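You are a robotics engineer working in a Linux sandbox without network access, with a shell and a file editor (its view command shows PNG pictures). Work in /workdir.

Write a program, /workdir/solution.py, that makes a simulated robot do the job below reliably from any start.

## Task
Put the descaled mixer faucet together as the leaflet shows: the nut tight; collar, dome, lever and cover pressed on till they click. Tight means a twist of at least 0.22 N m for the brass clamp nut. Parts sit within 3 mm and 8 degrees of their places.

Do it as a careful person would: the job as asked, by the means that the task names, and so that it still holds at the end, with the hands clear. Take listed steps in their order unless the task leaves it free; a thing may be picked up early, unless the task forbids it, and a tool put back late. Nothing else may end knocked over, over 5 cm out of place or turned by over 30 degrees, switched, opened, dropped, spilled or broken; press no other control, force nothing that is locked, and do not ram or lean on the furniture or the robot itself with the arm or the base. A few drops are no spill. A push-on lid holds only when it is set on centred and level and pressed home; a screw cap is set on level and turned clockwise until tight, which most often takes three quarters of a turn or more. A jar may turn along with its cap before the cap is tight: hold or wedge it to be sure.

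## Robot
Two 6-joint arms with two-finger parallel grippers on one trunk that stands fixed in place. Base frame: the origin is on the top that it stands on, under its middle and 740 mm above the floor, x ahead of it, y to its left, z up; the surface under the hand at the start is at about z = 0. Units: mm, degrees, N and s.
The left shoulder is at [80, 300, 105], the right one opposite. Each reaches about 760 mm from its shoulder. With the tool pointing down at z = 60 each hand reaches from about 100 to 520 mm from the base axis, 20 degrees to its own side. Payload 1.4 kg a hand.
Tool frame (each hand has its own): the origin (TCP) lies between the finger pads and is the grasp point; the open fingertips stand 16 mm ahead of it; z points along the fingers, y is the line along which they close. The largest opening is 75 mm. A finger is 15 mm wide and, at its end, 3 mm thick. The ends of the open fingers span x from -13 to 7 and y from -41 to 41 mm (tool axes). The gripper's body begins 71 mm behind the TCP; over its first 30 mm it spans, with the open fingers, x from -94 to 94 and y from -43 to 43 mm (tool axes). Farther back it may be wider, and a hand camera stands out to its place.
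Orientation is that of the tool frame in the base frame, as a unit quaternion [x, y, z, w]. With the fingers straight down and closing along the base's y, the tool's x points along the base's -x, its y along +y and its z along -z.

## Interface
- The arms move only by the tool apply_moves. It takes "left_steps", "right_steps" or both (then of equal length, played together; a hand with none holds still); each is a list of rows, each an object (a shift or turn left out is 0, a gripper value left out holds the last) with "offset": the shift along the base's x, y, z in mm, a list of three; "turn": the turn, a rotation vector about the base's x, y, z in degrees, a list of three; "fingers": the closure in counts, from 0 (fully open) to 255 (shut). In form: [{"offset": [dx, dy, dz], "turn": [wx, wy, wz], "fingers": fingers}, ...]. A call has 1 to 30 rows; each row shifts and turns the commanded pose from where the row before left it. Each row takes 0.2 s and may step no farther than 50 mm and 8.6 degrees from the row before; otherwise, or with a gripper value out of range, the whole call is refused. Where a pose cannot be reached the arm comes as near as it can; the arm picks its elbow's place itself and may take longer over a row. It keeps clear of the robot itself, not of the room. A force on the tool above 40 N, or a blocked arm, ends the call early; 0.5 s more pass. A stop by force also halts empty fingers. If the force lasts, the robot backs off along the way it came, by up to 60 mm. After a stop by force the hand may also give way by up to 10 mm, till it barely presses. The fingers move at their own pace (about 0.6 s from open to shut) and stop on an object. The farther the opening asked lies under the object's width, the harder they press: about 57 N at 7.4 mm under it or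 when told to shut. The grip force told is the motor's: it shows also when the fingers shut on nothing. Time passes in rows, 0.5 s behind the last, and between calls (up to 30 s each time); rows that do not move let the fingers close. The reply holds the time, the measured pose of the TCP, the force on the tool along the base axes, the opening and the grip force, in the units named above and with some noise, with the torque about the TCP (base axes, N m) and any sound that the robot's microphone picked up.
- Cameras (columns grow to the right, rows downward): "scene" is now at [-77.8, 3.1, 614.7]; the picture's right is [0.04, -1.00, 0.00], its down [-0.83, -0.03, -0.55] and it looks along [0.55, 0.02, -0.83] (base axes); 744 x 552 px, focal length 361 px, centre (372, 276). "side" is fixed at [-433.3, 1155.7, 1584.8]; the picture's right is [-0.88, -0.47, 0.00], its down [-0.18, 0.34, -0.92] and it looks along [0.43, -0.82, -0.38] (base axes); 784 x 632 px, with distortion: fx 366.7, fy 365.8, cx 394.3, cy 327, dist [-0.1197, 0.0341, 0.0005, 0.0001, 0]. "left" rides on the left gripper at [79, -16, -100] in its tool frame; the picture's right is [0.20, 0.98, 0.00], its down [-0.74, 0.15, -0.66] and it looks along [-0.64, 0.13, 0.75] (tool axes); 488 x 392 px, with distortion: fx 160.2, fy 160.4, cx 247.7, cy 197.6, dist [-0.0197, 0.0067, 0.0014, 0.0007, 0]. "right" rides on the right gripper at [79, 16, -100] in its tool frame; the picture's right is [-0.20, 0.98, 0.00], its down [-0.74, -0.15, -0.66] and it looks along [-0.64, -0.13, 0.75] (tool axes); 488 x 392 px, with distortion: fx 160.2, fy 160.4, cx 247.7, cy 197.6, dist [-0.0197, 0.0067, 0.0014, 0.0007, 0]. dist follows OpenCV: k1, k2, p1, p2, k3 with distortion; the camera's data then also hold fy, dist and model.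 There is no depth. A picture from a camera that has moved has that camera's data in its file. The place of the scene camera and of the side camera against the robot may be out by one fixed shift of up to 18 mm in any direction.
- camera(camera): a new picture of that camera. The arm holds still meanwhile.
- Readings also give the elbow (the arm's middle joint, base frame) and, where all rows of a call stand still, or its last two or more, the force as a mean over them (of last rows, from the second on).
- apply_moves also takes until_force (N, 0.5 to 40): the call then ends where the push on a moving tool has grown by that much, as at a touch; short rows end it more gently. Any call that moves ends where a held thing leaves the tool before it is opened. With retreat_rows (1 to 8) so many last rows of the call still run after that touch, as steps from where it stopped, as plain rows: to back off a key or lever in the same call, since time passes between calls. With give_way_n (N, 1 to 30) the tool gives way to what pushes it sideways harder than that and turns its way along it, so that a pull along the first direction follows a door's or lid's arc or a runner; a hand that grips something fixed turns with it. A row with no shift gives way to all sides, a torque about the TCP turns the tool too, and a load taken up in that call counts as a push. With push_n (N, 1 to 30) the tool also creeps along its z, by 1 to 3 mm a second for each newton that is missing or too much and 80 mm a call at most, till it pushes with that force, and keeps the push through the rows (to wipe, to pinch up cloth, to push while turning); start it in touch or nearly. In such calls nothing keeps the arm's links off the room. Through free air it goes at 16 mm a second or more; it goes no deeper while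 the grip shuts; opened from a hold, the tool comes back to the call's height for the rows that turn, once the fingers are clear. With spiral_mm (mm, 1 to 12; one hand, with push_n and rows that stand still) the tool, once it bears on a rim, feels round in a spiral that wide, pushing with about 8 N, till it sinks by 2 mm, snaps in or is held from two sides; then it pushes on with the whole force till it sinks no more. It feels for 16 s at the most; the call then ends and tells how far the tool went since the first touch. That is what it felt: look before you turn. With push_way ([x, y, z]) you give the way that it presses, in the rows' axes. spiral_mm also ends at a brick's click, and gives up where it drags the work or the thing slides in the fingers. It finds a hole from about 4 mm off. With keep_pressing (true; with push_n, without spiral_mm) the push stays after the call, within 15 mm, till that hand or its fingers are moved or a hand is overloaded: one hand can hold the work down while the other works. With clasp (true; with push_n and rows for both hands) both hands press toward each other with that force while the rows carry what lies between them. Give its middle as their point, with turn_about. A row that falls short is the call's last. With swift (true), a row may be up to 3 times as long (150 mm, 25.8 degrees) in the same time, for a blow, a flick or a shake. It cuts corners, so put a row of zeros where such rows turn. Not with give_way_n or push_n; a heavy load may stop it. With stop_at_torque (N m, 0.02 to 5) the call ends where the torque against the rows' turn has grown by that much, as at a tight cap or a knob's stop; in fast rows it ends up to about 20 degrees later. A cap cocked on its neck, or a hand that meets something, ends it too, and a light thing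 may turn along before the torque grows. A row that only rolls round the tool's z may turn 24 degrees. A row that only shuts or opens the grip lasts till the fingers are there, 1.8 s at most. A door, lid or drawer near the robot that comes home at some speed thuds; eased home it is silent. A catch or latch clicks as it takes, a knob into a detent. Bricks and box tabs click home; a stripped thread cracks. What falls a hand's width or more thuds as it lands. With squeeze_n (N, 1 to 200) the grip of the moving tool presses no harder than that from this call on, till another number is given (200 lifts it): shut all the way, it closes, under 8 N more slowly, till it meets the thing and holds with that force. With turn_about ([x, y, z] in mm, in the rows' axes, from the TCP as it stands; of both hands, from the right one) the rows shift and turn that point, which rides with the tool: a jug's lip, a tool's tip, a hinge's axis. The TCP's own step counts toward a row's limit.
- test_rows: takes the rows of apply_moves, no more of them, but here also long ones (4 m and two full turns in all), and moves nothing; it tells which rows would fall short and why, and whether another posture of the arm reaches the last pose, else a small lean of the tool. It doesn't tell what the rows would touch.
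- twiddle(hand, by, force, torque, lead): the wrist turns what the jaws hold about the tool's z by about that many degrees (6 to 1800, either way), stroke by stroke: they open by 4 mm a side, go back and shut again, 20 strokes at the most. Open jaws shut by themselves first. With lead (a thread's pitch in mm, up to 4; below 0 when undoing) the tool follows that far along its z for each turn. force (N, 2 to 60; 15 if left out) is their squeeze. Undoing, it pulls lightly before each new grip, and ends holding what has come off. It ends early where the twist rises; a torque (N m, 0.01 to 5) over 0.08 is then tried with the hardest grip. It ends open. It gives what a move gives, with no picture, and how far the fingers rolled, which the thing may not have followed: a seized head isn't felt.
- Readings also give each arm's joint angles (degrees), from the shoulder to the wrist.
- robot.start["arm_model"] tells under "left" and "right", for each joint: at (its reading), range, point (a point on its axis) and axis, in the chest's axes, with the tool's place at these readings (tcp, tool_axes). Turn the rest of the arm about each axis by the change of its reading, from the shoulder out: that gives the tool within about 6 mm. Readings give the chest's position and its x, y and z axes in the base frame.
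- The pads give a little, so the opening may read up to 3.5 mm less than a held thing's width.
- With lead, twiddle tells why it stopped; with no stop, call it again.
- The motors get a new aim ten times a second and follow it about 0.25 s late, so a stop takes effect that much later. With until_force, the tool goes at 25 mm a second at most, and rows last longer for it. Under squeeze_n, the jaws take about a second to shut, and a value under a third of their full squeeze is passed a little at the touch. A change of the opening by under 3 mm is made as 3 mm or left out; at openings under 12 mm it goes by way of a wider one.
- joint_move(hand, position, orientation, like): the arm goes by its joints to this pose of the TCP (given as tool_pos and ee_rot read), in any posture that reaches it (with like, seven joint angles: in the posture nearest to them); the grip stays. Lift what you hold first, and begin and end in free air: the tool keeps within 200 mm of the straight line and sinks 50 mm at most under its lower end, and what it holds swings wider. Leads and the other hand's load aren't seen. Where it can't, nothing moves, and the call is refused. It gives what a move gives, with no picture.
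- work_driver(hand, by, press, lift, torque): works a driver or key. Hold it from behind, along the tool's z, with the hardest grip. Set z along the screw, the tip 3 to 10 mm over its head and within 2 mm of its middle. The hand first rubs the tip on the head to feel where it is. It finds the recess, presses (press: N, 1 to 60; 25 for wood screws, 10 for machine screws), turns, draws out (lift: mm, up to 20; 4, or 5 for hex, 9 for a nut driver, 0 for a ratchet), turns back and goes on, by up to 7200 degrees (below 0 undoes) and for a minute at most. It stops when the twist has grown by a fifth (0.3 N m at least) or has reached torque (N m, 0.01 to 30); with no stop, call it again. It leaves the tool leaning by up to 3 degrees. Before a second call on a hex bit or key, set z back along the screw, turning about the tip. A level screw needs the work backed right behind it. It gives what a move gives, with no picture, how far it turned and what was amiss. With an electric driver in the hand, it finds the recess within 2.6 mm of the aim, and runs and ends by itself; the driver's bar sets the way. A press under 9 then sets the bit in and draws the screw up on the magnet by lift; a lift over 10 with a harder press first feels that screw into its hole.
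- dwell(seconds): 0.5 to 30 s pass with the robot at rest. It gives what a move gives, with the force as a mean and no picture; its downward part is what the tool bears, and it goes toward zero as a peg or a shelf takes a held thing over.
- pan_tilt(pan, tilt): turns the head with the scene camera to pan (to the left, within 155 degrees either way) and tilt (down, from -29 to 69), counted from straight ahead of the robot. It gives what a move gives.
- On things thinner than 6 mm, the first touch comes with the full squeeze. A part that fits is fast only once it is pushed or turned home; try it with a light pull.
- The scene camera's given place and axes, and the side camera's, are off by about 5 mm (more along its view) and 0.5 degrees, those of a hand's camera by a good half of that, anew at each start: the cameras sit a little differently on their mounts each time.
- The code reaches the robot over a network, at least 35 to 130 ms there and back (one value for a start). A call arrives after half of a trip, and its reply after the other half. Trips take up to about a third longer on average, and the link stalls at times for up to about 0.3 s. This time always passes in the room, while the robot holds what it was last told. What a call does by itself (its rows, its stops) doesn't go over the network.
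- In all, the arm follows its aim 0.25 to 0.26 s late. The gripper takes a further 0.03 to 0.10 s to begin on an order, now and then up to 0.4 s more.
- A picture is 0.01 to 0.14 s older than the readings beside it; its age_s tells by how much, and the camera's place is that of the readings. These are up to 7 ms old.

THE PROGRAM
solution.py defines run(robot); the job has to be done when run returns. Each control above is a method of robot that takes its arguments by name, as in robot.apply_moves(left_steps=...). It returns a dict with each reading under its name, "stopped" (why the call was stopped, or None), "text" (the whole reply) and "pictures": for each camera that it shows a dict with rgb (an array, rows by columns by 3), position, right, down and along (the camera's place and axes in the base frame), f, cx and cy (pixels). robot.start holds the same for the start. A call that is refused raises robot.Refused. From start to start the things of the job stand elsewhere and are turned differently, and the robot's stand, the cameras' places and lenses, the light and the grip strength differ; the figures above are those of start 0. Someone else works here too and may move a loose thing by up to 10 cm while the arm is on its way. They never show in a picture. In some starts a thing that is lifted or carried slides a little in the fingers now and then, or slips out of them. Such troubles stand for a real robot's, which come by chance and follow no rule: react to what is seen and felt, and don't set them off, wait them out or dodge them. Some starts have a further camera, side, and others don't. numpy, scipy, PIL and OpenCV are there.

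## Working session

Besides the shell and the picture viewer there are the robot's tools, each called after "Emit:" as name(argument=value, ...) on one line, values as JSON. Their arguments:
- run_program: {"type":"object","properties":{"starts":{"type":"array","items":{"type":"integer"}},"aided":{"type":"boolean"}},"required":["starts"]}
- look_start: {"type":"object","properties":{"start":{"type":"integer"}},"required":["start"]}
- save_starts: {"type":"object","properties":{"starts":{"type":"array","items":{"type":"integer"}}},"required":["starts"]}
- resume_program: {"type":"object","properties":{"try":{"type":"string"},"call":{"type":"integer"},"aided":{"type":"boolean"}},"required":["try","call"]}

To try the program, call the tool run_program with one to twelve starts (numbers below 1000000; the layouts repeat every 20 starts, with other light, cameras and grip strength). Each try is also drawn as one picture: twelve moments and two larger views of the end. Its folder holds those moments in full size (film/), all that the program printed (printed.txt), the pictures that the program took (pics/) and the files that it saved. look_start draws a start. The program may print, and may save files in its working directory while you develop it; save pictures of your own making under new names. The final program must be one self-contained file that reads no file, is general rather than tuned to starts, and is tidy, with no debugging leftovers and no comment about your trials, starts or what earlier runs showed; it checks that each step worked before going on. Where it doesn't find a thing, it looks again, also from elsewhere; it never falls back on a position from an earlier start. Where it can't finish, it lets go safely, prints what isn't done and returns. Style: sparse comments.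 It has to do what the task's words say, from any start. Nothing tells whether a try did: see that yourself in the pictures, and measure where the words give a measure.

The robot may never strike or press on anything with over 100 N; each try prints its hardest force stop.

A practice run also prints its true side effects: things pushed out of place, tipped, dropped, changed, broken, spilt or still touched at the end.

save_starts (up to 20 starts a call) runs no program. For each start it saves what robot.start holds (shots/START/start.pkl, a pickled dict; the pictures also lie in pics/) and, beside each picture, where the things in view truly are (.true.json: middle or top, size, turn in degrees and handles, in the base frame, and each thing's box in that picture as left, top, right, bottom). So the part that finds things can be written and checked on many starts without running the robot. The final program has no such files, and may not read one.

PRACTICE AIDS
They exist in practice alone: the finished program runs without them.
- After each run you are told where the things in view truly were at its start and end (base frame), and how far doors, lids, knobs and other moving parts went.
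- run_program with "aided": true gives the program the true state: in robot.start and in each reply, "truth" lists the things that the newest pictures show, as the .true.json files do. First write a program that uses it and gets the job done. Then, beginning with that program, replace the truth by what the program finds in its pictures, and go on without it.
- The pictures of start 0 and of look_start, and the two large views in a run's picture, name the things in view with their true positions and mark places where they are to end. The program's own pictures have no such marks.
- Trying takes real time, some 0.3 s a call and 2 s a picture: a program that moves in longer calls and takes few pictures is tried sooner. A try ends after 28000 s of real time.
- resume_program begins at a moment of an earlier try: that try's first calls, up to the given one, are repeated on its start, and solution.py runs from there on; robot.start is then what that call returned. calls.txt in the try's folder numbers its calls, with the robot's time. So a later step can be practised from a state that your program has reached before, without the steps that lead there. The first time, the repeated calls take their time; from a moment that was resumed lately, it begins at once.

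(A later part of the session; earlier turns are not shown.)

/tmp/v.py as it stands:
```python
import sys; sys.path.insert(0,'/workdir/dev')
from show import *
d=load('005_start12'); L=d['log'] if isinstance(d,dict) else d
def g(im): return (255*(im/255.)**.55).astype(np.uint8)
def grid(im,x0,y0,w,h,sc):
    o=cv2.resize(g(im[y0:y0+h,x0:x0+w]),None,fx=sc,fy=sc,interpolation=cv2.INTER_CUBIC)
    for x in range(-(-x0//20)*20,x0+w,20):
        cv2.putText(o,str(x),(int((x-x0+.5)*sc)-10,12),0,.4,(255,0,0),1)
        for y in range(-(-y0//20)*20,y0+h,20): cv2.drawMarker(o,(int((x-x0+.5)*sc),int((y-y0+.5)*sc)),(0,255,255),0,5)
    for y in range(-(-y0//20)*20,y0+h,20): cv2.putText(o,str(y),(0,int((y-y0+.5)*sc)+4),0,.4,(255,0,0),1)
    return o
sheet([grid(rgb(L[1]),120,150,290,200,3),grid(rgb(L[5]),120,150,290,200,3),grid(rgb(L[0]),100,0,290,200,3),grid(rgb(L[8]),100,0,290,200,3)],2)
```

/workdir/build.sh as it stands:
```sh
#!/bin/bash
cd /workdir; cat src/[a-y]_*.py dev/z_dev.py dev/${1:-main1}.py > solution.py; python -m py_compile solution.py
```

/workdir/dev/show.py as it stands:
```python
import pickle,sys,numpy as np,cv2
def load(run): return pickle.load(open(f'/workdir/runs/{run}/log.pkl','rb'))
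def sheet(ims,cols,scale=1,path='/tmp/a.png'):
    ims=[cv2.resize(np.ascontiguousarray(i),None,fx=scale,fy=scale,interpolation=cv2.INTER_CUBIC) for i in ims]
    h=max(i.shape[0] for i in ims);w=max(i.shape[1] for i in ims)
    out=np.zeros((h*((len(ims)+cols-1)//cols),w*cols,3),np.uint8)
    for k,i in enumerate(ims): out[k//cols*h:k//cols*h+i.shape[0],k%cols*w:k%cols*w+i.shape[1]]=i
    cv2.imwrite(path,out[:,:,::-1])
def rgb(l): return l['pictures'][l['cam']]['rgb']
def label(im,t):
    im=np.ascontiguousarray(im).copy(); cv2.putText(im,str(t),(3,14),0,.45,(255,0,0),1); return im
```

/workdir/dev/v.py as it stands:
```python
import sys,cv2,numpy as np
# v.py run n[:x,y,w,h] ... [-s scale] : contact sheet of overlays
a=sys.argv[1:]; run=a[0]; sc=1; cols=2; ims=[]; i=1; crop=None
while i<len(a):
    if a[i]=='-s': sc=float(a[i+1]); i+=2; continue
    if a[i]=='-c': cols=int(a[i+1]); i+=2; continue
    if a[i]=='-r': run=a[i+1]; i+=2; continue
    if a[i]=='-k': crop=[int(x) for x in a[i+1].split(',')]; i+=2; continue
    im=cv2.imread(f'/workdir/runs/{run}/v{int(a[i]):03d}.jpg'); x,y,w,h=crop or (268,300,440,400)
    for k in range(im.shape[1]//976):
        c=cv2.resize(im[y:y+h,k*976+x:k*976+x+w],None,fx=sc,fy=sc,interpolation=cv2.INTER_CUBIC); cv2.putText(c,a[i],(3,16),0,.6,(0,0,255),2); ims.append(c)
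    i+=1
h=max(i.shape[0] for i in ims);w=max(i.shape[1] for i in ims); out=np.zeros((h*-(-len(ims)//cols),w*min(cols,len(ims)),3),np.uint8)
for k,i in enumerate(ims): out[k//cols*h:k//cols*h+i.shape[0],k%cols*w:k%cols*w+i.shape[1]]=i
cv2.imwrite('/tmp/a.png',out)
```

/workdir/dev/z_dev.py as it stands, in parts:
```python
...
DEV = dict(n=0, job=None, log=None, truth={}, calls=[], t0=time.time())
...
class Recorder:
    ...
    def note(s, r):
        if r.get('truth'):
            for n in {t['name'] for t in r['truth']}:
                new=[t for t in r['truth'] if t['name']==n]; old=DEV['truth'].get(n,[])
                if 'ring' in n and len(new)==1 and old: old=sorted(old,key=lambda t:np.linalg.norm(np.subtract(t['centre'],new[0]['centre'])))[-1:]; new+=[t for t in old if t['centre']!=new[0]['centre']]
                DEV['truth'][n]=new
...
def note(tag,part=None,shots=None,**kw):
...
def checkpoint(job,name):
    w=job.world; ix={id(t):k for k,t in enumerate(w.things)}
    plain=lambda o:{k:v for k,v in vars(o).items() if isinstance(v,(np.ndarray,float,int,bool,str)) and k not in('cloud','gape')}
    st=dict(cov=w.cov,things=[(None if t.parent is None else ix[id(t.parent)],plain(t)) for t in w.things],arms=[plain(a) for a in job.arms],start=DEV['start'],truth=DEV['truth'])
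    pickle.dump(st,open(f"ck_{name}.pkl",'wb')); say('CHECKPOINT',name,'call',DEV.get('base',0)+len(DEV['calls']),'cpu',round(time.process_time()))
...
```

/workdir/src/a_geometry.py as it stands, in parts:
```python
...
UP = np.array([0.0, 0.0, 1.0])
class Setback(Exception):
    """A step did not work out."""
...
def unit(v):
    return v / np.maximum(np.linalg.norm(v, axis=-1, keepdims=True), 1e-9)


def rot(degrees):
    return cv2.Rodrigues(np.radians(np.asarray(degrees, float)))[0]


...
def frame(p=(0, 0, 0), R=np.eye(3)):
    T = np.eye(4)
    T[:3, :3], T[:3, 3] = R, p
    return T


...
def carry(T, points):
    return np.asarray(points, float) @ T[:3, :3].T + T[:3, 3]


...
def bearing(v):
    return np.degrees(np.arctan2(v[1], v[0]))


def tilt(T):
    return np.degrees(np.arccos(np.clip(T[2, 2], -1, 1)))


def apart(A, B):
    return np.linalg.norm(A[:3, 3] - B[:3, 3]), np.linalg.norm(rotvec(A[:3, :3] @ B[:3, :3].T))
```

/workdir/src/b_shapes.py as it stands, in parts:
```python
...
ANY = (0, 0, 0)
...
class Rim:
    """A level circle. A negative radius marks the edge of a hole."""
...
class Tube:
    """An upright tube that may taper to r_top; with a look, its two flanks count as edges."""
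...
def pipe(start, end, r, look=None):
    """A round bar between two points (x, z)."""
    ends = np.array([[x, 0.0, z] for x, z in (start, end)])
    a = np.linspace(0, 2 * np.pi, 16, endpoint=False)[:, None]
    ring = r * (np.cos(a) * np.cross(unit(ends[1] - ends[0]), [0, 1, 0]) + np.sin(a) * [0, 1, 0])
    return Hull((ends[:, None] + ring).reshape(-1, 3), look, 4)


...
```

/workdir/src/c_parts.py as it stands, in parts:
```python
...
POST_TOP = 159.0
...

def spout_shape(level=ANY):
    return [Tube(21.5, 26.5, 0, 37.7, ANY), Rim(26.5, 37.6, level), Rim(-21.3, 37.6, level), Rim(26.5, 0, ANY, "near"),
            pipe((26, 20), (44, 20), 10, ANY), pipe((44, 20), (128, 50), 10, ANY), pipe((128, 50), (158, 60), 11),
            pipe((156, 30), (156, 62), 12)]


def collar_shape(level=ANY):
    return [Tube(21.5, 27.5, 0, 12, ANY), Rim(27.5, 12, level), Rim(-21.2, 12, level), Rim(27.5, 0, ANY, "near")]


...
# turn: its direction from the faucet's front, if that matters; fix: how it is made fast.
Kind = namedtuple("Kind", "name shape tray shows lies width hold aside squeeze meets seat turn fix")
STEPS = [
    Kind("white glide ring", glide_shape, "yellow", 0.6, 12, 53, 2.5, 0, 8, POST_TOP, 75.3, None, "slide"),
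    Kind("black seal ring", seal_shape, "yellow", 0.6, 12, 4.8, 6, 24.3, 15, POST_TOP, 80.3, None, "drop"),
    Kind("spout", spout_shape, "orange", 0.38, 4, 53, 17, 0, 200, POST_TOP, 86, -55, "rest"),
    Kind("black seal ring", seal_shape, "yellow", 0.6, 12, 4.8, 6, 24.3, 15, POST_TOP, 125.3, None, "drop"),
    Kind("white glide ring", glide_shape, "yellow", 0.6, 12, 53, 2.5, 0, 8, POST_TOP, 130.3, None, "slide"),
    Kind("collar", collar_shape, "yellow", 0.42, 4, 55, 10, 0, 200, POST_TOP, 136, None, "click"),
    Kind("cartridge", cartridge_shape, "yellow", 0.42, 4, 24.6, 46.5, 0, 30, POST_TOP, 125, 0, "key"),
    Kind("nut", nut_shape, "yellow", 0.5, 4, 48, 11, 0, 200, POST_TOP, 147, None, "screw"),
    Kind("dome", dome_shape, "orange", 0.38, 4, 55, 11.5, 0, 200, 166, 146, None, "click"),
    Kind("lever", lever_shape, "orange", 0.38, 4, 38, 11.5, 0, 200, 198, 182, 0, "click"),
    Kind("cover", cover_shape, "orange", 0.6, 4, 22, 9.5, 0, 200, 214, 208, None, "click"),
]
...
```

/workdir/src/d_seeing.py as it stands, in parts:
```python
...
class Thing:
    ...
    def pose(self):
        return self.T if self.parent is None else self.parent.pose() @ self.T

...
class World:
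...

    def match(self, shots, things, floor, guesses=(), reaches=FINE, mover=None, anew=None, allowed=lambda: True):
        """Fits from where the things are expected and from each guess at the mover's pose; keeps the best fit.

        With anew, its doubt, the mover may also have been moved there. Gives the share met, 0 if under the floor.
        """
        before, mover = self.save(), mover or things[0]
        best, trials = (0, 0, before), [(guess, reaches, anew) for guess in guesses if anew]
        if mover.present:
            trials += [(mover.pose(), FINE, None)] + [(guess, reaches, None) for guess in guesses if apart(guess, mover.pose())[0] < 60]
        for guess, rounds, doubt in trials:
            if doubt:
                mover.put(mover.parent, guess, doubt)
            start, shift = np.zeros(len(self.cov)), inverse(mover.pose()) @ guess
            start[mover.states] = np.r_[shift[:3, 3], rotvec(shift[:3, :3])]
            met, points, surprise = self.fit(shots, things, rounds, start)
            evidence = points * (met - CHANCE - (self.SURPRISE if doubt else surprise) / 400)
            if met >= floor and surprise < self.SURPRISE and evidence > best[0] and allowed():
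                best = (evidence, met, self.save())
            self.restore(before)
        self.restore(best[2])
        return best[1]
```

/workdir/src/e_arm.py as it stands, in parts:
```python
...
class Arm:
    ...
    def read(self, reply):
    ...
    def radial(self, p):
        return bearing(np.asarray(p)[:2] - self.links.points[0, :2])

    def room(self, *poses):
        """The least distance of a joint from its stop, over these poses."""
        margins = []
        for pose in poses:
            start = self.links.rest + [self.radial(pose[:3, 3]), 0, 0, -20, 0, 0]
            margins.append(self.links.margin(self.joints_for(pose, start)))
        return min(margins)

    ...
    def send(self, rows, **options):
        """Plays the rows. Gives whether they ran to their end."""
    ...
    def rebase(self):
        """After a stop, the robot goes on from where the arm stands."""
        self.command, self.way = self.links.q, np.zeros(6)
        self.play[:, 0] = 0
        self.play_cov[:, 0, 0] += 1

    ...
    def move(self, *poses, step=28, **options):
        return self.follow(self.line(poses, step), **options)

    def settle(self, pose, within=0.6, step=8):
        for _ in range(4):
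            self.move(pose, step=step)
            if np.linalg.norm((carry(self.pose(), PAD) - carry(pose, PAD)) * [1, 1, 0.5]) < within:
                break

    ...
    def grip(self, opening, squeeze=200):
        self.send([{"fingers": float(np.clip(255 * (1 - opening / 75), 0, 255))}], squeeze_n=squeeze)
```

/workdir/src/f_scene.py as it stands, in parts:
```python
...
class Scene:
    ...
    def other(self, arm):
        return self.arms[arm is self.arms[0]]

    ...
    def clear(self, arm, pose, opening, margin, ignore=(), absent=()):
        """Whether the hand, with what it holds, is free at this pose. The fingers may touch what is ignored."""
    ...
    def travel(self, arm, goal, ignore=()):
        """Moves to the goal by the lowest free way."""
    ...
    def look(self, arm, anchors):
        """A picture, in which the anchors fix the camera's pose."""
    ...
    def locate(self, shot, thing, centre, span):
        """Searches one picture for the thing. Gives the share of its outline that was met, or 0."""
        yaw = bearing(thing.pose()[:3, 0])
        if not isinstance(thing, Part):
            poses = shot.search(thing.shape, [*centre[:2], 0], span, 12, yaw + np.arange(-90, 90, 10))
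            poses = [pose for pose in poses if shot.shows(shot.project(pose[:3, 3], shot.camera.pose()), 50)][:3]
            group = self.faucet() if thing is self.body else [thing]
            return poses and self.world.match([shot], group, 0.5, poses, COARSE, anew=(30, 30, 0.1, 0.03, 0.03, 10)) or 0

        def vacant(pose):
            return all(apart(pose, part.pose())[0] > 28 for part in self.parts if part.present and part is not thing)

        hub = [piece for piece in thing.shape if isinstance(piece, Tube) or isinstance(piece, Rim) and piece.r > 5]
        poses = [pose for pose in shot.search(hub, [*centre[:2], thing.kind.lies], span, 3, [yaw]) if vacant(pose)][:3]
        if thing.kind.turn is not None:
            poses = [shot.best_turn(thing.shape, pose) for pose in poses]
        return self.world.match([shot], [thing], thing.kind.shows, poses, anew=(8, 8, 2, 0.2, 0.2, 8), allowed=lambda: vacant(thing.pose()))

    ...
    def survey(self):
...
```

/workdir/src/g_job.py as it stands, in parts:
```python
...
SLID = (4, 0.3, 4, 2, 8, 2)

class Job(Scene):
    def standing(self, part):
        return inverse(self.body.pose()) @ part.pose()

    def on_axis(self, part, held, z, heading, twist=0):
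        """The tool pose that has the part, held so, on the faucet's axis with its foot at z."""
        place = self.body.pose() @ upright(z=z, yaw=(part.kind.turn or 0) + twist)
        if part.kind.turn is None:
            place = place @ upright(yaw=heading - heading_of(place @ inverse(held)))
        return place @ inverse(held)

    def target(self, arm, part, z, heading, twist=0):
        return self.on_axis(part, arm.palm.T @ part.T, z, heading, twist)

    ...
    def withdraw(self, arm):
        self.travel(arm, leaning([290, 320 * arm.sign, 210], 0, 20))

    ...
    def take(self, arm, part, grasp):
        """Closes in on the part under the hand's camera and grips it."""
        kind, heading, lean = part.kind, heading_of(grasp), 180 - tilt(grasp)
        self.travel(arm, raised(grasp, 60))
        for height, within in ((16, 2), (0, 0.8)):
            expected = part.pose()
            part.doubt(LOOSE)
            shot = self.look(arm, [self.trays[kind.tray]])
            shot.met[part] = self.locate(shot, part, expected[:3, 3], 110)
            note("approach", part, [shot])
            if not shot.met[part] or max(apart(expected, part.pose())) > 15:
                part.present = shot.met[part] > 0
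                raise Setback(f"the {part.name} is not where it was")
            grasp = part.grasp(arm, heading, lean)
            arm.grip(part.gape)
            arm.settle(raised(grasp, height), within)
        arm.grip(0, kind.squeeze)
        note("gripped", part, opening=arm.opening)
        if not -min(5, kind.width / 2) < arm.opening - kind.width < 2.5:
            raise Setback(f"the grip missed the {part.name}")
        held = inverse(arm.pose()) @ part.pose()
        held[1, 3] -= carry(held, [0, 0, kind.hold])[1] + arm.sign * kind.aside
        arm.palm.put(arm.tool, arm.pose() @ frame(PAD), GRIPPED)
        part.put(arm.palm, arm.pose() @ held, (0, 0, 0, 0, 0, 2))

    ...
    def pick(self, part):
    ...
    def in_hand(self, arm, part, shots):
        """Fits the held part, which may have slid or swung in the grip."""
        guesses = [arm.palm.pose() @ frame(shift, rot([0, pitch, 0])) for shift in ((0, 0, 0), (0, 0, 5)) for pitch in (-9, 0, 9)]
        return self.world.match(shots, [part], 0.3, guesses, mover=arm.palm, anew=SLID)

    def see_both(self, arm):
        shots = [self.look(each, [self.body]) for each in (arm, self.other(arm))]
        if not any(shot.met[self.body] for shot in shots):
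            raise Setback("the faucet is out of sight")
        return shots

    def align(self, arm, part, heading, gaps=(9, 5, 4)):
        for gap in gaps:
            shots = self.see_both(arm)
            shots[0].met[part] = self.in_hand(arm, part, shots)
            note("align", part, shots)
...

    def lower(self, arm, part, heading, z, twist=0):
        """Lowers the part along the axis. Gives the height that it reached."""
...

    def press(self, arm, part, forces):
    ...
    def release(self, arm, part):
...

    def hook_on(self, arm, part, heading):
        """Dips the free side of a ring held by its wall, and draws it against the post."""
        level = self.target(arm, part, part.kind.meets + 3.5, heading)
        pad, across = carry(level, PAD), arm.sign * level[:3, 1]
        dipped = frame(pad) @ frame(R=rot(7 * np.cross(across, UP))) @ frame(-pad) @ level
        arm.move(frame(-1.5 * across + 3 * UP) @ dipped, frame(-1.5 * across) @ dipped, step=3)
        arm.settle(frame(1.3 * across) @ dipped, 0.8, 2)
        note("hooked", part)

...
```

View /tmp/a.png

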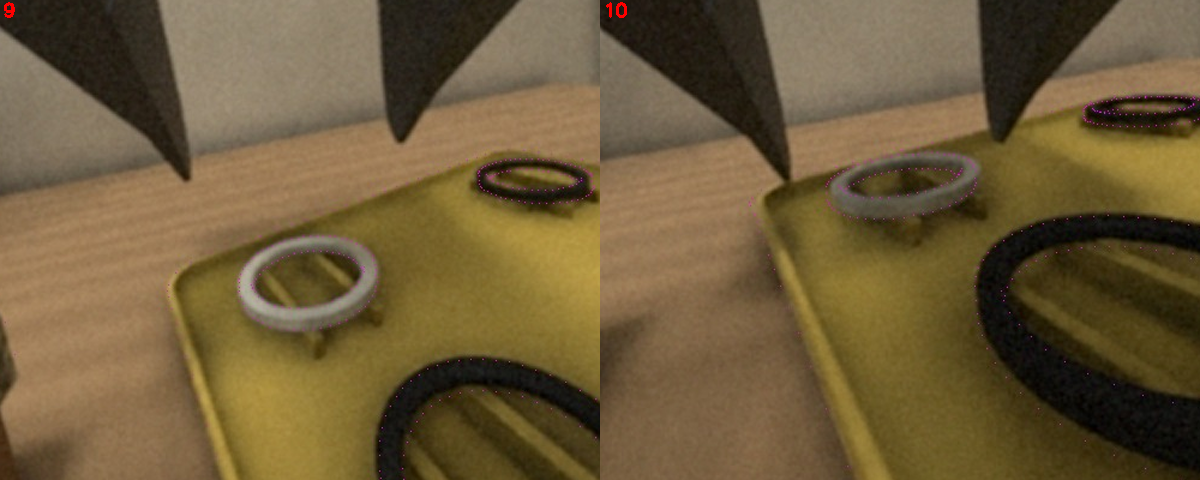

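```bash
cd /workdir; python - <<'E'
import re
p='src/c_parts.py'; s=open(p).read()
a=s.index('def spout_shape'); b=s.index('def collar_shape')
s=s[:a]+'''def spout_shape(level=ANY):
    return [Tube(21.5, 26.5, 2, 39.7, ANY), Rim(26.5, 39.6, level), Rim(-21.3, 39.6, level), Rim(26.5, 2, ANY, "near"),
            pipe((26, 22), (44, 22), 10, ANY), pipe((44, 22), (128, 52), 10, ANY), pipe((128, 52), (158, 62), 11),
            pipe((156, 32), (156, 64), 12)]


'''+s[b:]
s=s.replace('0.38, 4, 53, 17, 0, 200, POST_TOP, 86,','0.38, 4, 53, 19, 0, 200, POST_TOP, 85.3,')
open(p,'w').write(s)
p='src/d_seeing.py'; s=open(p).read()
s=s.replace("if met >= floor and surprise","if met >= (floor if doubt else 0.2 + floor / 2 if floor > 0.4 else floor) and surprise")
open(p,'w').write(s)
E
cat > dev/main2.py <<'E'
RESUME=('014_start0/ck_1.pkl',125)
def main(job):
    p=job.parts[2]; arm,heading=job.pick(p); job.travel(arm,job.target(arm,p,p.kind.meets+14,heading)); job.align(arm,p,heading); checkpoint(job,'2a')
    m=p.kind.meets
    def at(z,off,angle=0,shift=0):
        level=job.target(arm,p,z,heading); t=-unit(level[:3,2]*[1,1,0]); foot=carry(job.body.pose(),[0,0,z])
        return frame(foot+shift*t+[*off,0])@frame(R=rot(angle*np.cross(UP,t)))@frame(-foot)@level
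    for method in ('tilt','spiral'):
        for off in ((2.2,0),(0,2.2),(-2.2,0),(0,-2.2)):
            if method=='tilt':
                arm.settle(at(m+6,off,7,3),0.8,3)
                arm.move(at(m,off,7,3),step=2,free=False); note('dip',p)
                arm.move(at(m-2,off,7,-4),at(m-7,off,3,-4),at(m-12,off,0,0),step=2,free=False)
            else:
                arm.settle(at(m+3,off),0.6,3)
                arm.move(at(m-1,off),step=2,free=False); note('touch',p)
                arm.send([{}]*3,push_n=8,spiral_mm=5,push_way=[0,0,-1]); arm.rebase()
            note(method,p,off=off,force=arm.force)
            z=job.standing(p)[2,3]
            arm.move(at(z+3,(0,0)),at(m+9,(0,0)),step=6,free=False); note('out',p)
            job.align(arm,p,heading,(6,))
E
./build.sh main2
```

```text
(no output)
```

Emit:
resume_program(try="014_start0", call=125, aided=true)

```text
start 0: the program ran to its end; ended at 434 s after 135 calls; force stops 0; side effects: mixer spout is still touched; picture: runs/015_start0/film.png
truly, at the start (base frame, mm): faucet body middle [335.0, 11.0, 80.0], turned -115.0 degrees; white glide ring middle [446.0, -201.0, 15.0], turned -92.0 degrees; black seal ring middle [440.0, -341.0, 15.0], turned -92.0 degrees; swivel spout middle [370.0, 345.0, 39.0], turned -90.0 degrees; black seal ring middle [361.0, -197.0, 15.0], turned -92.0 degrees; white glide ring middle [355.0, -337.0, 15.0], turned -92.0 degrees; blue mixer cartridge middle [266.0, -269.0, 41.0], turned -2.0 degrees; chrome collar middle [274.0, -193.0, 10.0], turned -92.0 degrees; brass clamp nut middle [267.0, -343.0, 18.0], turned -92.0 degrees; chrome dome middle [451.0, 210.0, 21.0], turned -90.0 degrees; mixer lever middle [308.0, 255.0, 20.0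], turned -90.0 degrees; grey screw cover middle [278.0, 192.0, 10.0], turned -90.0 degrees; orange tray middle [363.0, 280.0, 17.0], turned -90.0 degrees; yellow tray middle [358.0, -267.0, 6.0], turned -92.0 degrees; faucet leaflet middle [623.0, 303.0, 133.0], turned -92.0 degrees
truly, at the end (base frame, mm): faucet body middle [335.0, 11.0, 80.0], turned -115.0 degrees; white glide ring middle [446.0, -201.0, 15.0], turned -92.0 degrees; black seal ring middle [440.0, -341.0, 15.0], turned -92.0 degrees; swivel spout middle [331.0, 83.0, 195.0], turned -171.0 degrees; black seal ring middle [335.0, 11.0, 83.0], turned -65.0 degrees; white glide ring middle [335.0, 11.0, 78.0], turned -37.0 degrees; blue mixer cartridge middle [266.0, -269.0, 41.0], turned -2.0 degrees; chrome collar middle [274.0, -193.0, 10.0], turned -92.0 degrees; brass clamp nut middle [267.0, -343.0, 18.0], turned -92.0 degrees; chrome dome middle [451.0, 210.0, 21.0], turned -90.0 degrees; mixer lever middle [308.0, 255.0, 20.0], turned -90.0 degrees; grey screw cover middle [278.0, 192.0, 10.0], turned -90.0 degrees; yellow tray middle [358.0, -267.0, 6.0], turned -92.0 degrees; orange tray middle [363.0, 280.0, 17.0], turned -90.0 degrees; faucet leaflet middle [623.0, 303.0, 133.0], turned -92.0 degrees
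```

```bash
cd /workdir/runs; cut -c1-250 015_start0/log.txt | grep -v '^  File\|approach' | sed 's/palm.*TRUE/TRUE/' | head -90
```

```text
[127] plan spou at [450.8 340.1   3.3] t0.1 y179.8 arm=left heading=35.9 lean=26.0 post=-45.5
[142] gripped spou at [447.9 337.4   3.6] t0.0 y178.6 opening=53.4
[144] lifted spou at [445.1 334.6  55.5] t2.4 y-179.8 TRUE [440 343  54] t1 y179 | spou.56 #3 opening=53.4
[148] align spou on [  4.   -1.7 169.6] t0.8 y-55.3 TRUE [  3  -2 168] t1 y-57 | body.68 spou.54 | body.74 #4
[154] align spou on [  0.1   0.2 169.7] t0.1 y-54.9 TRUE [  0   0 165] t2 y-57 | body.66 spou.54 | body.75 #5
[160] align spou on [  0.4   0.2 162.5] t0.3 y-55.0 TRUE [  0   0 159] t2 y-57 | body.66 spou.56 | body.74 #6
CHECKPOINT 2a call 164 cpu 8
[167] dip spou on [  2.2  -1.4 157.8] t6.7 y-55.3
[168] tilt spou on [ -0.4  -1.  146.1] t0.4 y-55.0 off=[2.2 0. ] force=[-7.3  6.1 -7.4]
[169] out spou on [ -0.8   1.3 166.4] t0.2 y-55.1
[171] align spou on [ -1.    0.7 166.4] t0.0 y-55.2 TRUE [ -1   0 162] t2 y-57 | body.64 spou.57 | body.72 #7
[177] dip spou on [  4.2  -3.7 159.1] t6.9 y-55.1
[178] tilt spou on [ -0.5  -1.4 145.4] t0.2 y-55.1 off=[0.  2.2] force=[-6.7  6.1 -8. ]
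[179] out spou on [ -1.5   1.  167. ] t0.3 y-55.2
[181] align spou on [ -1.5   1.  166.9] t0.3 y-55.1 TRUE [ -1   0 161] t2 y-57 | body.64 spou.57 | body.74 #8
[189] dip spou on [  5.7   0.2 159.8] t6.6 y-55.5
[190] tilt spou on [  0.4  -0.4 148.1] t0.6 y-54.8 off=[-2.2  0. ] force=[-6.  7. -9.]
[191] out spou on [ -1.4  -0.2 168.6] t0.7 y-55.0
[193] align spou on [ -1.2   0.9 168.5] t0.6 y-55.0 TRUE [ -1   0 164] t2 y-57 | body.64 spou.56 | body.74 #9
[202] dip spou on [  1.   -0.4 159.6] t6.9 y-55.1
[203] tilt spou on [  0.1   0.3 145.7] t0.3 y-54.7 off=[ 0.  -2.2] force=[-5.3  6.5 -7.4]
[204] out spou on [ -1.3   0.8 167.3] t0.2 y-54.9
[206] align spou on [ -1.1   1.2 167.2] t0.2 y-54.9 TRUE [  0   1 162] t2 y-57 | body.62 spou.57 | body.73 #10
[213] touch spou on [ -2.8  -1.6 160.2] t0.4 y-55.0
    apply_moves stopped: None | the left tool went since the first touch: [2.9, -3.3, -1.9]
[214] spiral spou on [ -8.9   3.5 158.8] t8.7 y-55.6 off=[2.2 0. ] force=[ 5.2 -1.7 10.3]
[215] out spou on [ -5.    3.3 155.1] t0.3 y-55.1
[217] align spou on [ -3.1   1.8 156.8] t8.2 y-57.8 TRUE [ -7   3 153] t7 y-59 | body.63 spou.54 | body.74 #11
[226] touch spou on [  6.8  -2.9 157.5] t1.1 y-55.0
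    apply_moves stopped: None | the left tool went since the first touch: [0.3, 2.7, -1.2]
[227] spiral spou on [  1.2  -2.4 152.1] t8.6 y-57.0 off=[0.  2.2] force=[ 4.4 -3.8  9.5]
[228] out spou on [  2.   -1.6 151.7] t1.2 y-54.2
[230] align spou on [  0.6   0.  150.8] t8.9 y-58.8 TRUE [  4  -2 125] t11 y-60 | body.65 spou.54 | body.71 #12
[239] touch spou on [  2.2   0.5 159.2] t0.2 y-55.1
    apply_moves stopped: stopped in row 3 (left hand): it sank and bears again, or is held from two sides; the commanded pose is now the measured one | the left tool went since the first touch: [-0.1, -0.1, -6.0] stopped in row 3 (left hand): it sank
[240] spiral spou on [ -1.1   3.6 118.3] t3.7 y-55.3 off=[-2.2  0. ] force=[ 0.5 -0.9 -0.2]
[241] out spou on [  6.   -2.5 160.5] t2.3 y-54.9
[243] align spou on [  6.1  -2.4 160.3] t2.3 y-55.2 TRUE [  5  -2 160] t1 y-58 | body.66 spou.53 | body.72 #13
[252] touch spou on [ -3.4   3.6 160.1] t0.6 y-55.0
    apply_moves stopped: None | the left tool went since the first touch: [1.7, -1.4, -1.5]
[253] spiral spou on [ -8.3   2.5 158.4] t5.3 y-55.6 off=[ 0.  -2.2] force=[-7.6  3.3  5. ]
[254] out spou on [-15.3   3.1 157.1] t1.2 y-55.4
[256] align spou on [-12.2   2.9 158.1] t5.1 y-56.1 TRUE [-16   4 157] t3 y-58 | body.63 spou.60 | body.74 #14
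wall 565 cpu 20
```

```bash
cd /workdir
python - <<'E'
p='src/g_job.py'; s=open(p).read()
a=s.index('    def hook_on')
s=s[:a]+'''    def tipped(self, arm, part, heading, dz, angle, shift):
        """The tool pose with the part over its place, one side dipped and shifted that way."""
        z = part.kind.meets + dz
        level, foot = self.target(arm, part, z, heading), carry(self.body.pose(), [0, 0, z])
        side = -arm.sign * level[:3, 1] if part.kind.aside else -unit(level[:3, 2] * [1, 1, 0])
        return frame(foot + shift * side, rot(angle * np.cross(UP, side))) @ frame(-foot) @ level

    def engage(self, arm, part, heading):
        """Dips one edge past the rim, draws it against the wall there, and levels the part going down."""
        kind = part.kind
        way = [self.tipped(arm, part, heading, *pose) for pose in ENTRIES[kind.entry]]
        arm.settle(way[0], 0.8, 3)
        arm.move(*way[1:], step=2, free=False)
        note("engaged", part, force=arm.force)

    def seek_key(self, arm, part, heading):
        for twist in (0, 3, 6, -1, -4, -7, -10, -13, 5, 9, 12):
            if self.lower(arm, part, heading, part.kind.meets - 8, twist) < part.kind.meets - 5:
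                return bearing(self.standing(part)[:3, 0]) - part.kind.turn
        raise Setback("no key")

    def screw_down(self, arm, part, heading):
        post = self.body.pose()[:3, 3]
        self.withdraw(self.other(arm))
        self.lower(arm, part, heading, self.standing(part)[2, 3] - 3)
        lean = 180 - tilt(arm.pose())
        for stroke in range(10):
            z = self.standing(part)[2, 3]
            headings = [h for h in arm.radial(post) + np.arange(-75, 76, 5)
                        if arm.room(self.target(arm, part, z, h)) > 4 and self.clear(arm, self.target(arm, part, z, h), 75, 4, [self.body, *self.parts])]
            end = min(headings)
            arc = [self.target(arm, part, z - 2.5, h) for h in np.linspace(heading, end, 8)[1:]]
            free = arm.move(*arc, step=6, free=False, stop_at_torque=0.3)
            note("stroke", part, [self.look(arm, [self.body])], heading=heading, end=end, moment=arm.moment, force=arm.force)
            if not free:
                return
            z = self.standing(part)[2, 3]
            arm.grip(75)
            heading = max(headings)
            arm.move(*[self.target(arm, part, z, h) for h in np.linspace(end, heading, 8)], step=16)
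            arm.settle(self.target(arm, part, z, heading))
            arm.grip(0)

    def fit_part(self, part):
        kind = part.kind
        arm, heading = self.pick(part)
        self.travel(arm, self.target(arm, part, kind.meets + 14, heading))
        self.align(arm, part, heading, (9, 6))
        checkpoint(self, f"{self.parts.index(part)}a")
        self.engage(arm, part, heading)
        if kind.fix == "slide":
            self.lower(arm, part, heading, kind.seat + 8)
        elif kind.fix == "screw":
            self.screw_down(arm, part, heading)
        elif kind.fix != "drop":
            twist = self.seek_key(arm, part, heading) if kind.turn == 0 else 0
            self.lower(arm, part, heading, kind.seat - 2, twist)
            if kind.fix == "click":
                self.press(arm, part, (5, 10, 15, 20, 25, 30))
        self.release(arm, part)


'''
s=s.replace('''

class Job(Scene):''','''
# Ways onto the faucet: height over the rim, dip, and shift toward the dipped side.
ENTRIES = {
    "over": [(6, 7, 3), (0, 7, 3), (-2, 7, -4), (-7, 3, -4), (-12, 0, 0)],
    "hook": [(7, 7, 1.5), (0.5, 7, 1.5), (0.5, 7, -2)],
    "into": [(6, 6, -2.5), (0, 6, -2.5), (-1, 6, 4), (-4, 2, 4), (-5, 0, 0)],
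    "plain": [(4, 0, 0), (-4, 0, 0)],
}


class Job(Scene):''')
open(p,'w').write(s)
p='src/c_parts.py'; s=open(p).read()
s=s.replace('meets seat turn fix")','meets seat turn entry fix")')
s=s.replace('None, "slide"','None, "over", "slide"').replace('None, "drop"','None, "hook", "drop"').replace('-55, "rest"','-55, "over", "rest"')
s=s.replace('136, None, "click"','136, None, "over", "click"').replace('0, "key"','0, "into", "key"').replace('None, "screw"','None, "over", "screw"').replace('146, None, "click"','146, None, "over", "click"').replace('182, 0, "click"','182, 0, "plain", "click"').replace('208, None, "click"','208, None, "plain", "click"')
open(p,'w').write(s)
E
cat > dev/main1.py <<'E'
def main(job):
    job.survey(); checkpoint(job,'s')
    for k,p in enumerate(job.parts[:8]): job.fit_part(p); checkpoint(job,k)
E
./build.sh main1
```

```text
(no output)
```

Emit:
run_program(starts=[0,3], aided=true)

```text
start 0: the program ran to its end; ended at 496 s after 330 calls; force stops 0; side effects: mixer cartridge is still touched; picture: runs/016_start0/film.png
truly, at the start (base frame, mm): faucet body middle [335.0, 11.0, 80.0], turned -115.0 degrees; white glide ring middle [446.0, -201.0, 15.0], turned -92.0 degrees; black seal ring middle [440.0, -341.0, 15.0], turned -92.0 degrees; swivel spout middle [370.0, 345.0, 39.0], turned -90.0 degrees; black seal ring middle [361.0, -197.0, 15.0], turned -92.0 degrees; white glide ring middle [355.0, -337.0, 15.0], turned -92.0 degrees; blue mixer cartridge middle [266.0, -269.0, 41.0], turned -2.0 degrees; chrome collar middle [274.0, -193.0, 10.0], turned -92.0 degrees; brass clamp nut middle [267.0, -343.0, 18.0], turned -92.0 degrees; chrome dome middle [451.0, 210.0, 21.0], turned -90.0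 degrees; mixer lever middle [308.0, 255.0, 20.0], turned -90.0 degrees; grey screw cover middle [278.0, 192.0, 10.0], turned -90.0 degrees; orange tray middle [363.0, 280.0, 17.0], turned -90.0 degrees; yellow tray middle [358.0, -267.0, 6.0], turned -92.0 degrees; faucet leaflet middle [623.0, 303.0, 133.0], turned -92.0 degrees
truly, at the end (base frame, mm): faucet body middle [335.0, 11.0, 80.0], turned -115.0 degrees; white glide ring middle [335.0, 11.0, 128.0], turned -60.0 degrees; black seal ring middle [335.0, 11.0, 123.0], turned -27.0 degrees; swivel spout middle [324.0, 81.0, 114.0], turned -171.0 degrees; black seal ring middle [335.0, 10.0, 78.0], turned -66.0 degrees; white glide ring middle [323.0, 90.0, 56.0], turned -3.0 degrees; blue mixer cartridge middle [335.0, 13.0, 191.0], turned -108.0 degrees; chrome collar middle [335.0, 11.0, 142.0], turned -51.0 degrees; brass clamp nut middle [267.0, -343.0, 18.0], turned -92.0 degrees; chrome dome middle [451.0, 210.0, 21.0], turned -90.0 degrees; mixer lever middle [308.0, 255.0, 20.0], turned -90.0 degrees; grey screw cover middle [278.0, 192.0, 10.0], turned -90.0 degrees; orange tray middle [363.0, 280.0, 17.0], turned -90.0 degrees; yellow tray middle [359.0, -267.0, 6.0], turned -92.0 degrees; faucet leaflet middle [623.0, 303.0, 133.0], turned -92.0 degrees
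e 0
            ~~~~~~~~~~~~~^^^^^^^^^^^^^^^^^^^^
  File "solution.py", line 1159, in seek_key
    raise Setback("no key")
<run_path>.Setback: no key

start 3: the program ran to its end; ended at 178 s after 129 calls; force stops 0; side effects: none; picture: runs/016_start3/film.png
truly, at the start (base frame, mm): faucet body middle [302.0, -145.0, 80.0], turned -95.0 degrees; white glide ring middle [400.0, -333.0, 15.0], turned -79.0 degrees; black seal ring middle [428.0, -470.0, 15.0], turned -79.0 degrees; swivel spout middle [320.0, 195.0, 39.0], turned -90.0 degrees; black seal ring middle [317.0, -350.0, 15.0], turned -79.0 degrees; white glide ring middle [344.0, -487.0, 15.0], turned -79.0 degrees; blue mixer cartridge middle [242.0, -443.0, 41.0], turned 11.0 degrees; chrome collar middle [231.0, -367.0, 10.0], turned -79.0 degrees; brass clamp nut middle [260.0, -515.0, 18.0], turned -79.0 degrees; chrome dome middle [401.0, 60.0, 21.0], turned -90.0 degrees; mixer lever middle [258.0, 105.0, 20.0], turned -90.0 degrees; grey screw cover middle [228.0, 42.0, 10.0], turned -90.0 degrees; yellow tray middle [330.0, -419.0, 6.0], turned -79.0 degrees; orange tray middle [313.0, 130.0, 17.0], turned -90.0 degrees; faucet leaflet middle [565.0, 114.0, 133.0], turned -90.0 degrees
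truly, at the end (base frame, mm): faucet body middle [302.0, -145.0, 80.0], turned -95.0 degrees; white glide ring middle [302.0, -145.0, 78.0], turned -41.0 degrees; black seal ring middle [428.0, -471.0, 15.0], turned -79.0 degrees; swivel spout middle [320.0, 195.0, 39.0], turned -90.0 degrees; black seal ring middle [302.0, -145.0, 83.0], turned -28.0 degrees; white glide ring middle [345.0, -487.0, 15.0], turned -79.0 degrees; blue mixer cartridge middle [242.0, -443.0, 41.0], turned 11.0 degrees; chrome collar middle [232.0, -367.0, 10.0], turned -79.0 degrees; brass clamp nut middle [260.0, -515.0, 18.0], turned -79.0 degrees; chrome dome middle [401.0, 60.0, 21.0], turned -90.0 degrees; mixer lever middle [258.0, 105.0, 20.0], turned -90.0 degrees; grey screw cover middle [228.0, 42.0, 10.0], turned -90.0 degrees; orange tray middle [313.0, 130.0, 17.0], turned -90.0 degrees; faucet leaflet middle [565.0, 114.0, 133.0], turned -90.0 degrees; yellow tray middle [331.0, -419.0, 6.0], turned -79.0 degrees

  File "solution.py", line 1049, in take
    raise Setback(f"the {part.name} is not where it was")
<run_path>.Setback: the spout is not where it was
```

```bash
cd /workdir/runs; cat > ../dev/lg.sh <<'E'
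#!/bin/bash
# lg.sh RUN [from-pattern] [lines]
cd /workdir/runs; grep -v '^  File\|^    [a-z~]*[ (=.].*[)]$\|^ *[~^]*$\|^Traceback\|job=DEV' $1/log.txt | sed -n "/${2:-.}/,\$p" | head -${3:-40} | sed 's/\[ */[/g; s/  */ /g; s/ \]/]/g' | cut -c1-${4:-210}
E
chmod +x ../dev/lg.sh; ../dev/lg.sh 016_start0 'plan WR' 12;  ../dev/lg.sh 016_start0 'CHECKPOINT 5' 60 | sed -n '9,60p'; ../dev/lg.sh 016_start3 'plan spou'
```

```text
[31] plan WR at [345.1 -341.7 11.6] t0.0 y-180.0 arm=right heading=-8.3 lean=42.0 post=48.0
[37] approach WR at [342.8 -341.9 11.8] t0.0 y-180.0 TRUE [355 -337 12] t0 y178 | yell.64 WR.78 #8
[40] approach WR at [341.9 -342.2 11.5] t0.1 y-180.0 TRUE [355 -337 12] t0 y178 | yell.47 WR.68 #9
[46] gripped WR at [341.9 -342.2 11.5] t0.1 y-180.0 opening=52.9
[48] lifted WR at [341.7 -342.1 69.9] t0.8 y179.9 palm [0 0 0][0 1 0] TRUE [354 -337 70] t0 y178 | WR.61 #10 opening=52.9
[52] align WR on [-3.5 2.6 174.8] t0.5 y82.4 palm [0 0 0][0 1 0] TRUE [-4 3 174] t1 y78 | body.77 WR.69 | body.81 #11
[58] align WR on [-0.8 -0.4 167.6] t0.1 y82.4 palm [0 0 0][0 1 0] TRUE [-1 0 167] t0 y78 | body.76 WR.69 | body.81 #12
CHECKPOINT 0a call 61 cpu 21
[66] engaged WR on [-1.4 -6.4 157.8] t2.5 y82.5 force=[-4.1 -5.3 -3.4]
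 apply_moves stopped: stopped in row 28 (right hand): the held thing left the tool; the commanded pose is now the measured one | stopped in row 28 (right hand): the held thing left the tool; the commanded pose 
[67] lowered WR on [0. -6.5 102.4] t1.9 y82.4 to=83.3 force=[-0.5 -1.2 1.3] opening=46.5
[72] released WR on [0. 0. 72.8] t0.1 y82.4 TRUE [44 -67 53] t180 y112 | body.72 WR.53 | body.79 #13
[267] released coll on [-0.7 0.4 136.5] t0.5 y67.7 TRUE [0 0 136] t0 y64 | body.62 coll.55 | body.61 #43
CHECKPOINT 5 call 267 cpu 59
[271] approach cart at [252.8 -271. 5.] t0.1 y-93.7 TRUE [266 -269 4] t0 y-92 | yell.64 cart.62 #44
[274] approach cart at [252.8 -270.8 4.6] t0.1 y-93.3 TRUE [266 -269 4] t0 y-92 | yell.66 cart.61 #45
[278] gripped cart at [252.8 -270.8 4.6] t0.1 y-93.3 opening=23.8
[288] plan cart at [253.5 -272. 5.2] t0.0 y114.9 arm=right heading=-1.7 lean=26.0 post=37.6
[291] approach cart at [254.1 -272.1 4.1] t0.0 y115.6 TRUE [266 -270 4] t0 y116 | yell.60 cart.68 #46
[295] approach cart at [255.1 -272.4 3.9] t0.0 y114.9 TRUE [266 -270 4] t0 y116 | yell.52 cart.64 #47
[298] gripped cart at [255.1 -272.4 3.9] t0.0 y114.9 opening=23.8
[300] lifted cart at [251.4 -274.3 61.6] t0.6 y114.3 palm [1 0 0][0 0 0] TRUE [262 -271 62] t1 y116 | cart.66 #48 opening=23.8
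[304] align cart on [-2.2 2.3 175.4] t0.3 y0.6 palm [2 0 -1][0 0 0] TRUE [-2 2 174] t1 y-0 | body.60 cart.58 | body.58 #49
[310] align cart on [1.8 0.1 166.4] t0.3 y0.4 palm [2 0 -1][0 0 0] TRUE [2 -1 164] t1 y-0 | body.59 cart.65 | body.59 #50
CHECKPOINT 6a call 314 cpu 66
[319] engaged cart on [1.4 -1.3 159.8] t1.1 y0.1 force=[-7.8 -7.4 -8.3]
[320] lowered cart on [1.2 -1.8 159.4] t1.2 y0.5 to=151.0 force=[0.9 2. 8.3] opening=23.8
[321] lowered cart on [0.9 -2.9 159.3] t1.4 y3.4 to=151.0 force=[2.5 5.5 12.1] opening=23.8
[322] lowered cart on [0.8 -4.1 159.3] t1.7 y6.4 to=151.0 force=[0. 2.3 7.] opening=23.8
[323] lowered cart on [2.8 -3. 159.] t1.6 y-0.7 to=151.0 force=[2.7 2.2 9.1] opening=23.8
[324] lowered cart on [2.7 -2.6 158.8] t1.7 y-3.9 to=151.0 force=[-0.4 -1.4 5.] opening=23.8
[325] lowered cart on [-0.7 -0.7 158.] t1.2 y-7.1 to=151.0 force=[-3.3 -7.8 -6.8] opening=23.8
[326] lowered cart on [-0.6 0.2 158.5] t1.2 y-10.0 to=151.0 force=[-3.5 -6.2 -5.3] opening=23.8
[327] lowered cart on [0.1 0. 158.4] t1.4 y-13.0 to=151.0 force=[-2.2 -6.5 -4.6] opening=23.8
[328] lowered cart on [-1.3 -1. 154.8] t0.9 y4.7 to=151.0 force=[-0.7 1.7 4.4] opening=23.8
[329] lowered cart on [-1.4 -1.6 154.9] t0.9 y7.0 to=151.0 force=[0.8 0.3 5.4] opening=23.7
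[330] lowered cart on [-1.5 -2.5 155.1] t1.0 y9.9 to=151.0 force=[-0.2 1.6 4.7] opening=23.8
 twist = self.seek_key(arm, part, heading) if kind.turn == 0 else 0
<run_path>.Setback: no key
wall 824 cpu 67
[120] plan spou at [391.8 202. 2.7] t0.1 y-176.1 arm=left heading=-26.5 lean=34.0 post=-89.1
[126] approach spou at [391.2 201. 4.] t0.1 y-179.9 TRUE [390 195 4] t0 y-180 | oran.64 spou.52 #23
[129] approach spou at [391.6 201.1 4.1] t0.1 y-180.0 TRUE [390 195 4] t0 y-180 | oran.50 spou.00 #24
 arm, heading = self.pick(part)
<run_path>.Setback: the spout is not where it was
wall 215 cpu 35
```

```bash
cd /workdir/dev; python v.py 016_start3 -s 0.8 -k 138,250,760,520 23 24
```

```text
(no output)
```

View /tmp/a.png

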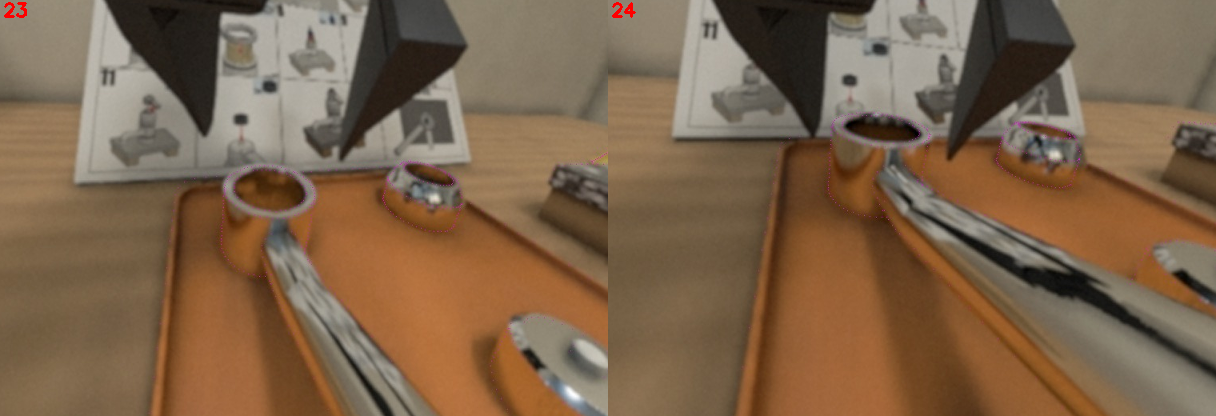

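```bash
cd /workdir; python - <<'E'
p='src/d_seeing.py'; s=open(p).read()
s=s.replace("if met >= (floor if doubt else 0.2 + floor / 2 if floor > 0.4 else floor) and surprise","if met >= (sure if doubt else floor) and surprise")
s=s.replace("mover=None, anew=None, allowed=lambda: True):","mover=None, anew=None, sure=0, allowed=lambda: True):")
s=s.replace("With anew, its doubt, the mover may also have been moved there. Gives the share met, 0 if under the floor.","With anew, its doubt, the mover may also have been moved there, if the share sure is met.\n        Gives the share met, 0 if under the floor.")
open(p,'w').write(s)
p='src/f_scene.py'; s=open(p).read()
s=s.replace("anew=(30, 30, 0.1, 0.03, 0.03, 10)) or 0","anew=(30, 30, 0.1, 0.03, 0.03, 10), sure=0.5) or 0")
s=s.replace("return self.world.match([shot], [thing], thing.kind.shows, poses, anew=(8, 8, 2, 0.2, 0.2, 8), allowed=lambda: vacant(thing.pose()))",
"return self.world.match([shot], [thing], 0.12 + thing.kind.shows / 2, poses, anew=(8, 8, 2, 0.2, 0.2, 8),\n                                sure=thing.kind.shows, allowed=lambda: vacant(thing.pose()))")
open(p,'w').write(s)
p='src/g_job.py'; s=open(p).read()
s=s.replace("if not shot.met[part] or max(apart(expected, part.pose())) > 15:","if height and not shot.met[part] or max(apart(expected, part.pose())) > 15:")
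s=s.replace("mover=arm.palm, anew=SLID)","mover=arm.palm, anew=SLID, sure=0.3)")
s=s.replace('''        side = -arm.sign * level[:3, 1] if part.kind.aside else -unit(level[:3, 2] * [1, 1, 0])
''','''        sides = {"hook": -arm.sign * level[:3, 1], "into": self.body.pose()[:3, 0]}
        side = sides.get(part.kind.entry, -unit(level[:3, 2] * [1, 1, 0]))
''')
s=s.replace("def tipped(self, arm, part, heading, dz, angle, shift):","def tipped(self, arm, part, heading, dz, angle, shift, twist=0):").replace("level, foot = self.target(arm, part, z, heading), carry","level, foot = self.target(arm, part, z, heading, twist), carry")
open(p,'w').write(s)
p='src/c_parts.py'; s=open(p).read()
s=s.replace('None, "over", "slide"','None, "plain", "slide"')
open(p,'w').write(s)
E
cat > dev/main2.py <<'E'
RESUME=('016_start0/ck_6a.pkl',314)
def main(job):
    p=job.parts[6]; arm=job.arms[0]; heading=0; m=159
    W=[(7,10,-3.5),(-1.5,10,-3.5),(-2,10,4),(-2.5,10,4,6),(-3,10,4,-6),(-4,8,4),(-7,3,3),(-10,0,0)]
    for off,tw in (((0,0),0),((1.5,0),4),((0,1.5),-4),((-1.5,0),-4),((0,-1.5),4),((0,0),7),((0,0),-7)):
        way=[frame([*off,0])@job.tipped(arm,p,heading,*w[:3],tw+(w[3] if len(w)>3 else 0)) for w in W]
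        arm.settle(way[0],0.8,3)
        arm.move(way[1],step=2,free=False); note('dip',p)
        arm.move(*way[2:],step=2,free=False)
        note('RESULT',p,off=off,tw=tw,force=arm.force)
        z=job.standing(p)[2,3]
        if off==(0,0) and tw==-7: break
        arm.move(job.target(arm,p,z+3,0),job.target(arm,p,m+8,0),step=6,free=False)
        job.align(arm,p,heading,(7,))
    for z in (140,130,124,120,116): job.lower(arm,p,0,z)
    note('in',p,job.see_both(arm))
E
./build.sh main2
```

```text
(no output)
```

Emit:
resume_program(try="016_start0", call=314, aided=true)

```text
start 0: the program ran to its end; ended at 687 s after 92 calls; force stops 0; side effects: mixer cartridge is still touched; picture: runs/017_start0/film.png
truly, at the start (base frame, mm): faucet body middle [335.0, 11.0, 80.0], turned -115.0 degrees; white glide ring middle [446.0, -201.0, 15.0], turned -92.0 degrees; black seal ring middle [440.0, -341.0, 15.0], turned -92.0 degrees; swivel spout middle [370.0, 345.0, 39.0], turned -90.0 degrees; black seal ring middle [361.0, -197.0, 15.0], turned -92.0 degrees; white glide ring middle [355.0, -337.0, 15.0], turned -92.0 degrees; blue mixer cartridge middle [266.0, -269.0, 41.0], turned -2.0 degrees; chrome collar middle [274.0, -193.0, 10.0], turned -92.0 degrees; brass clamp nut middle [267.0, -343.0, 18.0], turned -92.0 degrees; chrome dome middle [451.0, 210.0, 21.0], turned -90.0 degrees; mixer lever middle [308.0, 255.0, 20.0], turned -90.0 degrees; grey screw cover middle [278.0, 192.0, 10.0], turned -90.0 degrees; orange tray middle [363.0, 280.0, 17.0], turned -90.0 degrees; yellow tray middle [358.0, -267.0, 6.0], turned -92.0 degrees; faucet leaflet middle [623.0, 303.0, 133.0], turned -92.0 degrees
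truly, at the end (base frame, mm): faucet body middle [335.0, 11.0, 80.0], turned -115.0 degrees; white glide ring middle [335.0, 11.0, 128.0], turned -59.0 degrees; black seal ring middle [335.0, 11.0, 123.0], turned -26.0 degrees; swivel spout middle [323.0, 81.0, 114.0], turned -170.0 degrees; black seal ring middle [335.0, 10.0, 78.0], turned -65.0 degrees; white glide ring middle [323.0, 91.0, 56.0], turned -3.0 degrees; blue mixer cartridge middle [325.0, 21.0, 196.0], turned -103.0 degrees; chrome collar middle [335.0, 11.0, 142.0], turned -51.0 degrees; brass clamp nut middle [267.0, -343.0, 18.0], turned -92.0 degrees; chrome dome middle [451.0, 210.0, 21.0], turned -90.0 degrees; mixer lever middle [308.0, 255.0, 20.0], turned -90.0 degrees; grey screw cover middle [278.0, 192.0, 10.0], turned -90.0 degrees; orange tray middle [363.0, 280.0, 17.0], turned -90.0 degrees; yellow tray middle [359.0, -267.0, 6.0], turned -92.0 degrees; faucet leaflet middle [623.0, 303.0, 133.0], turned -92.0 degrees
```

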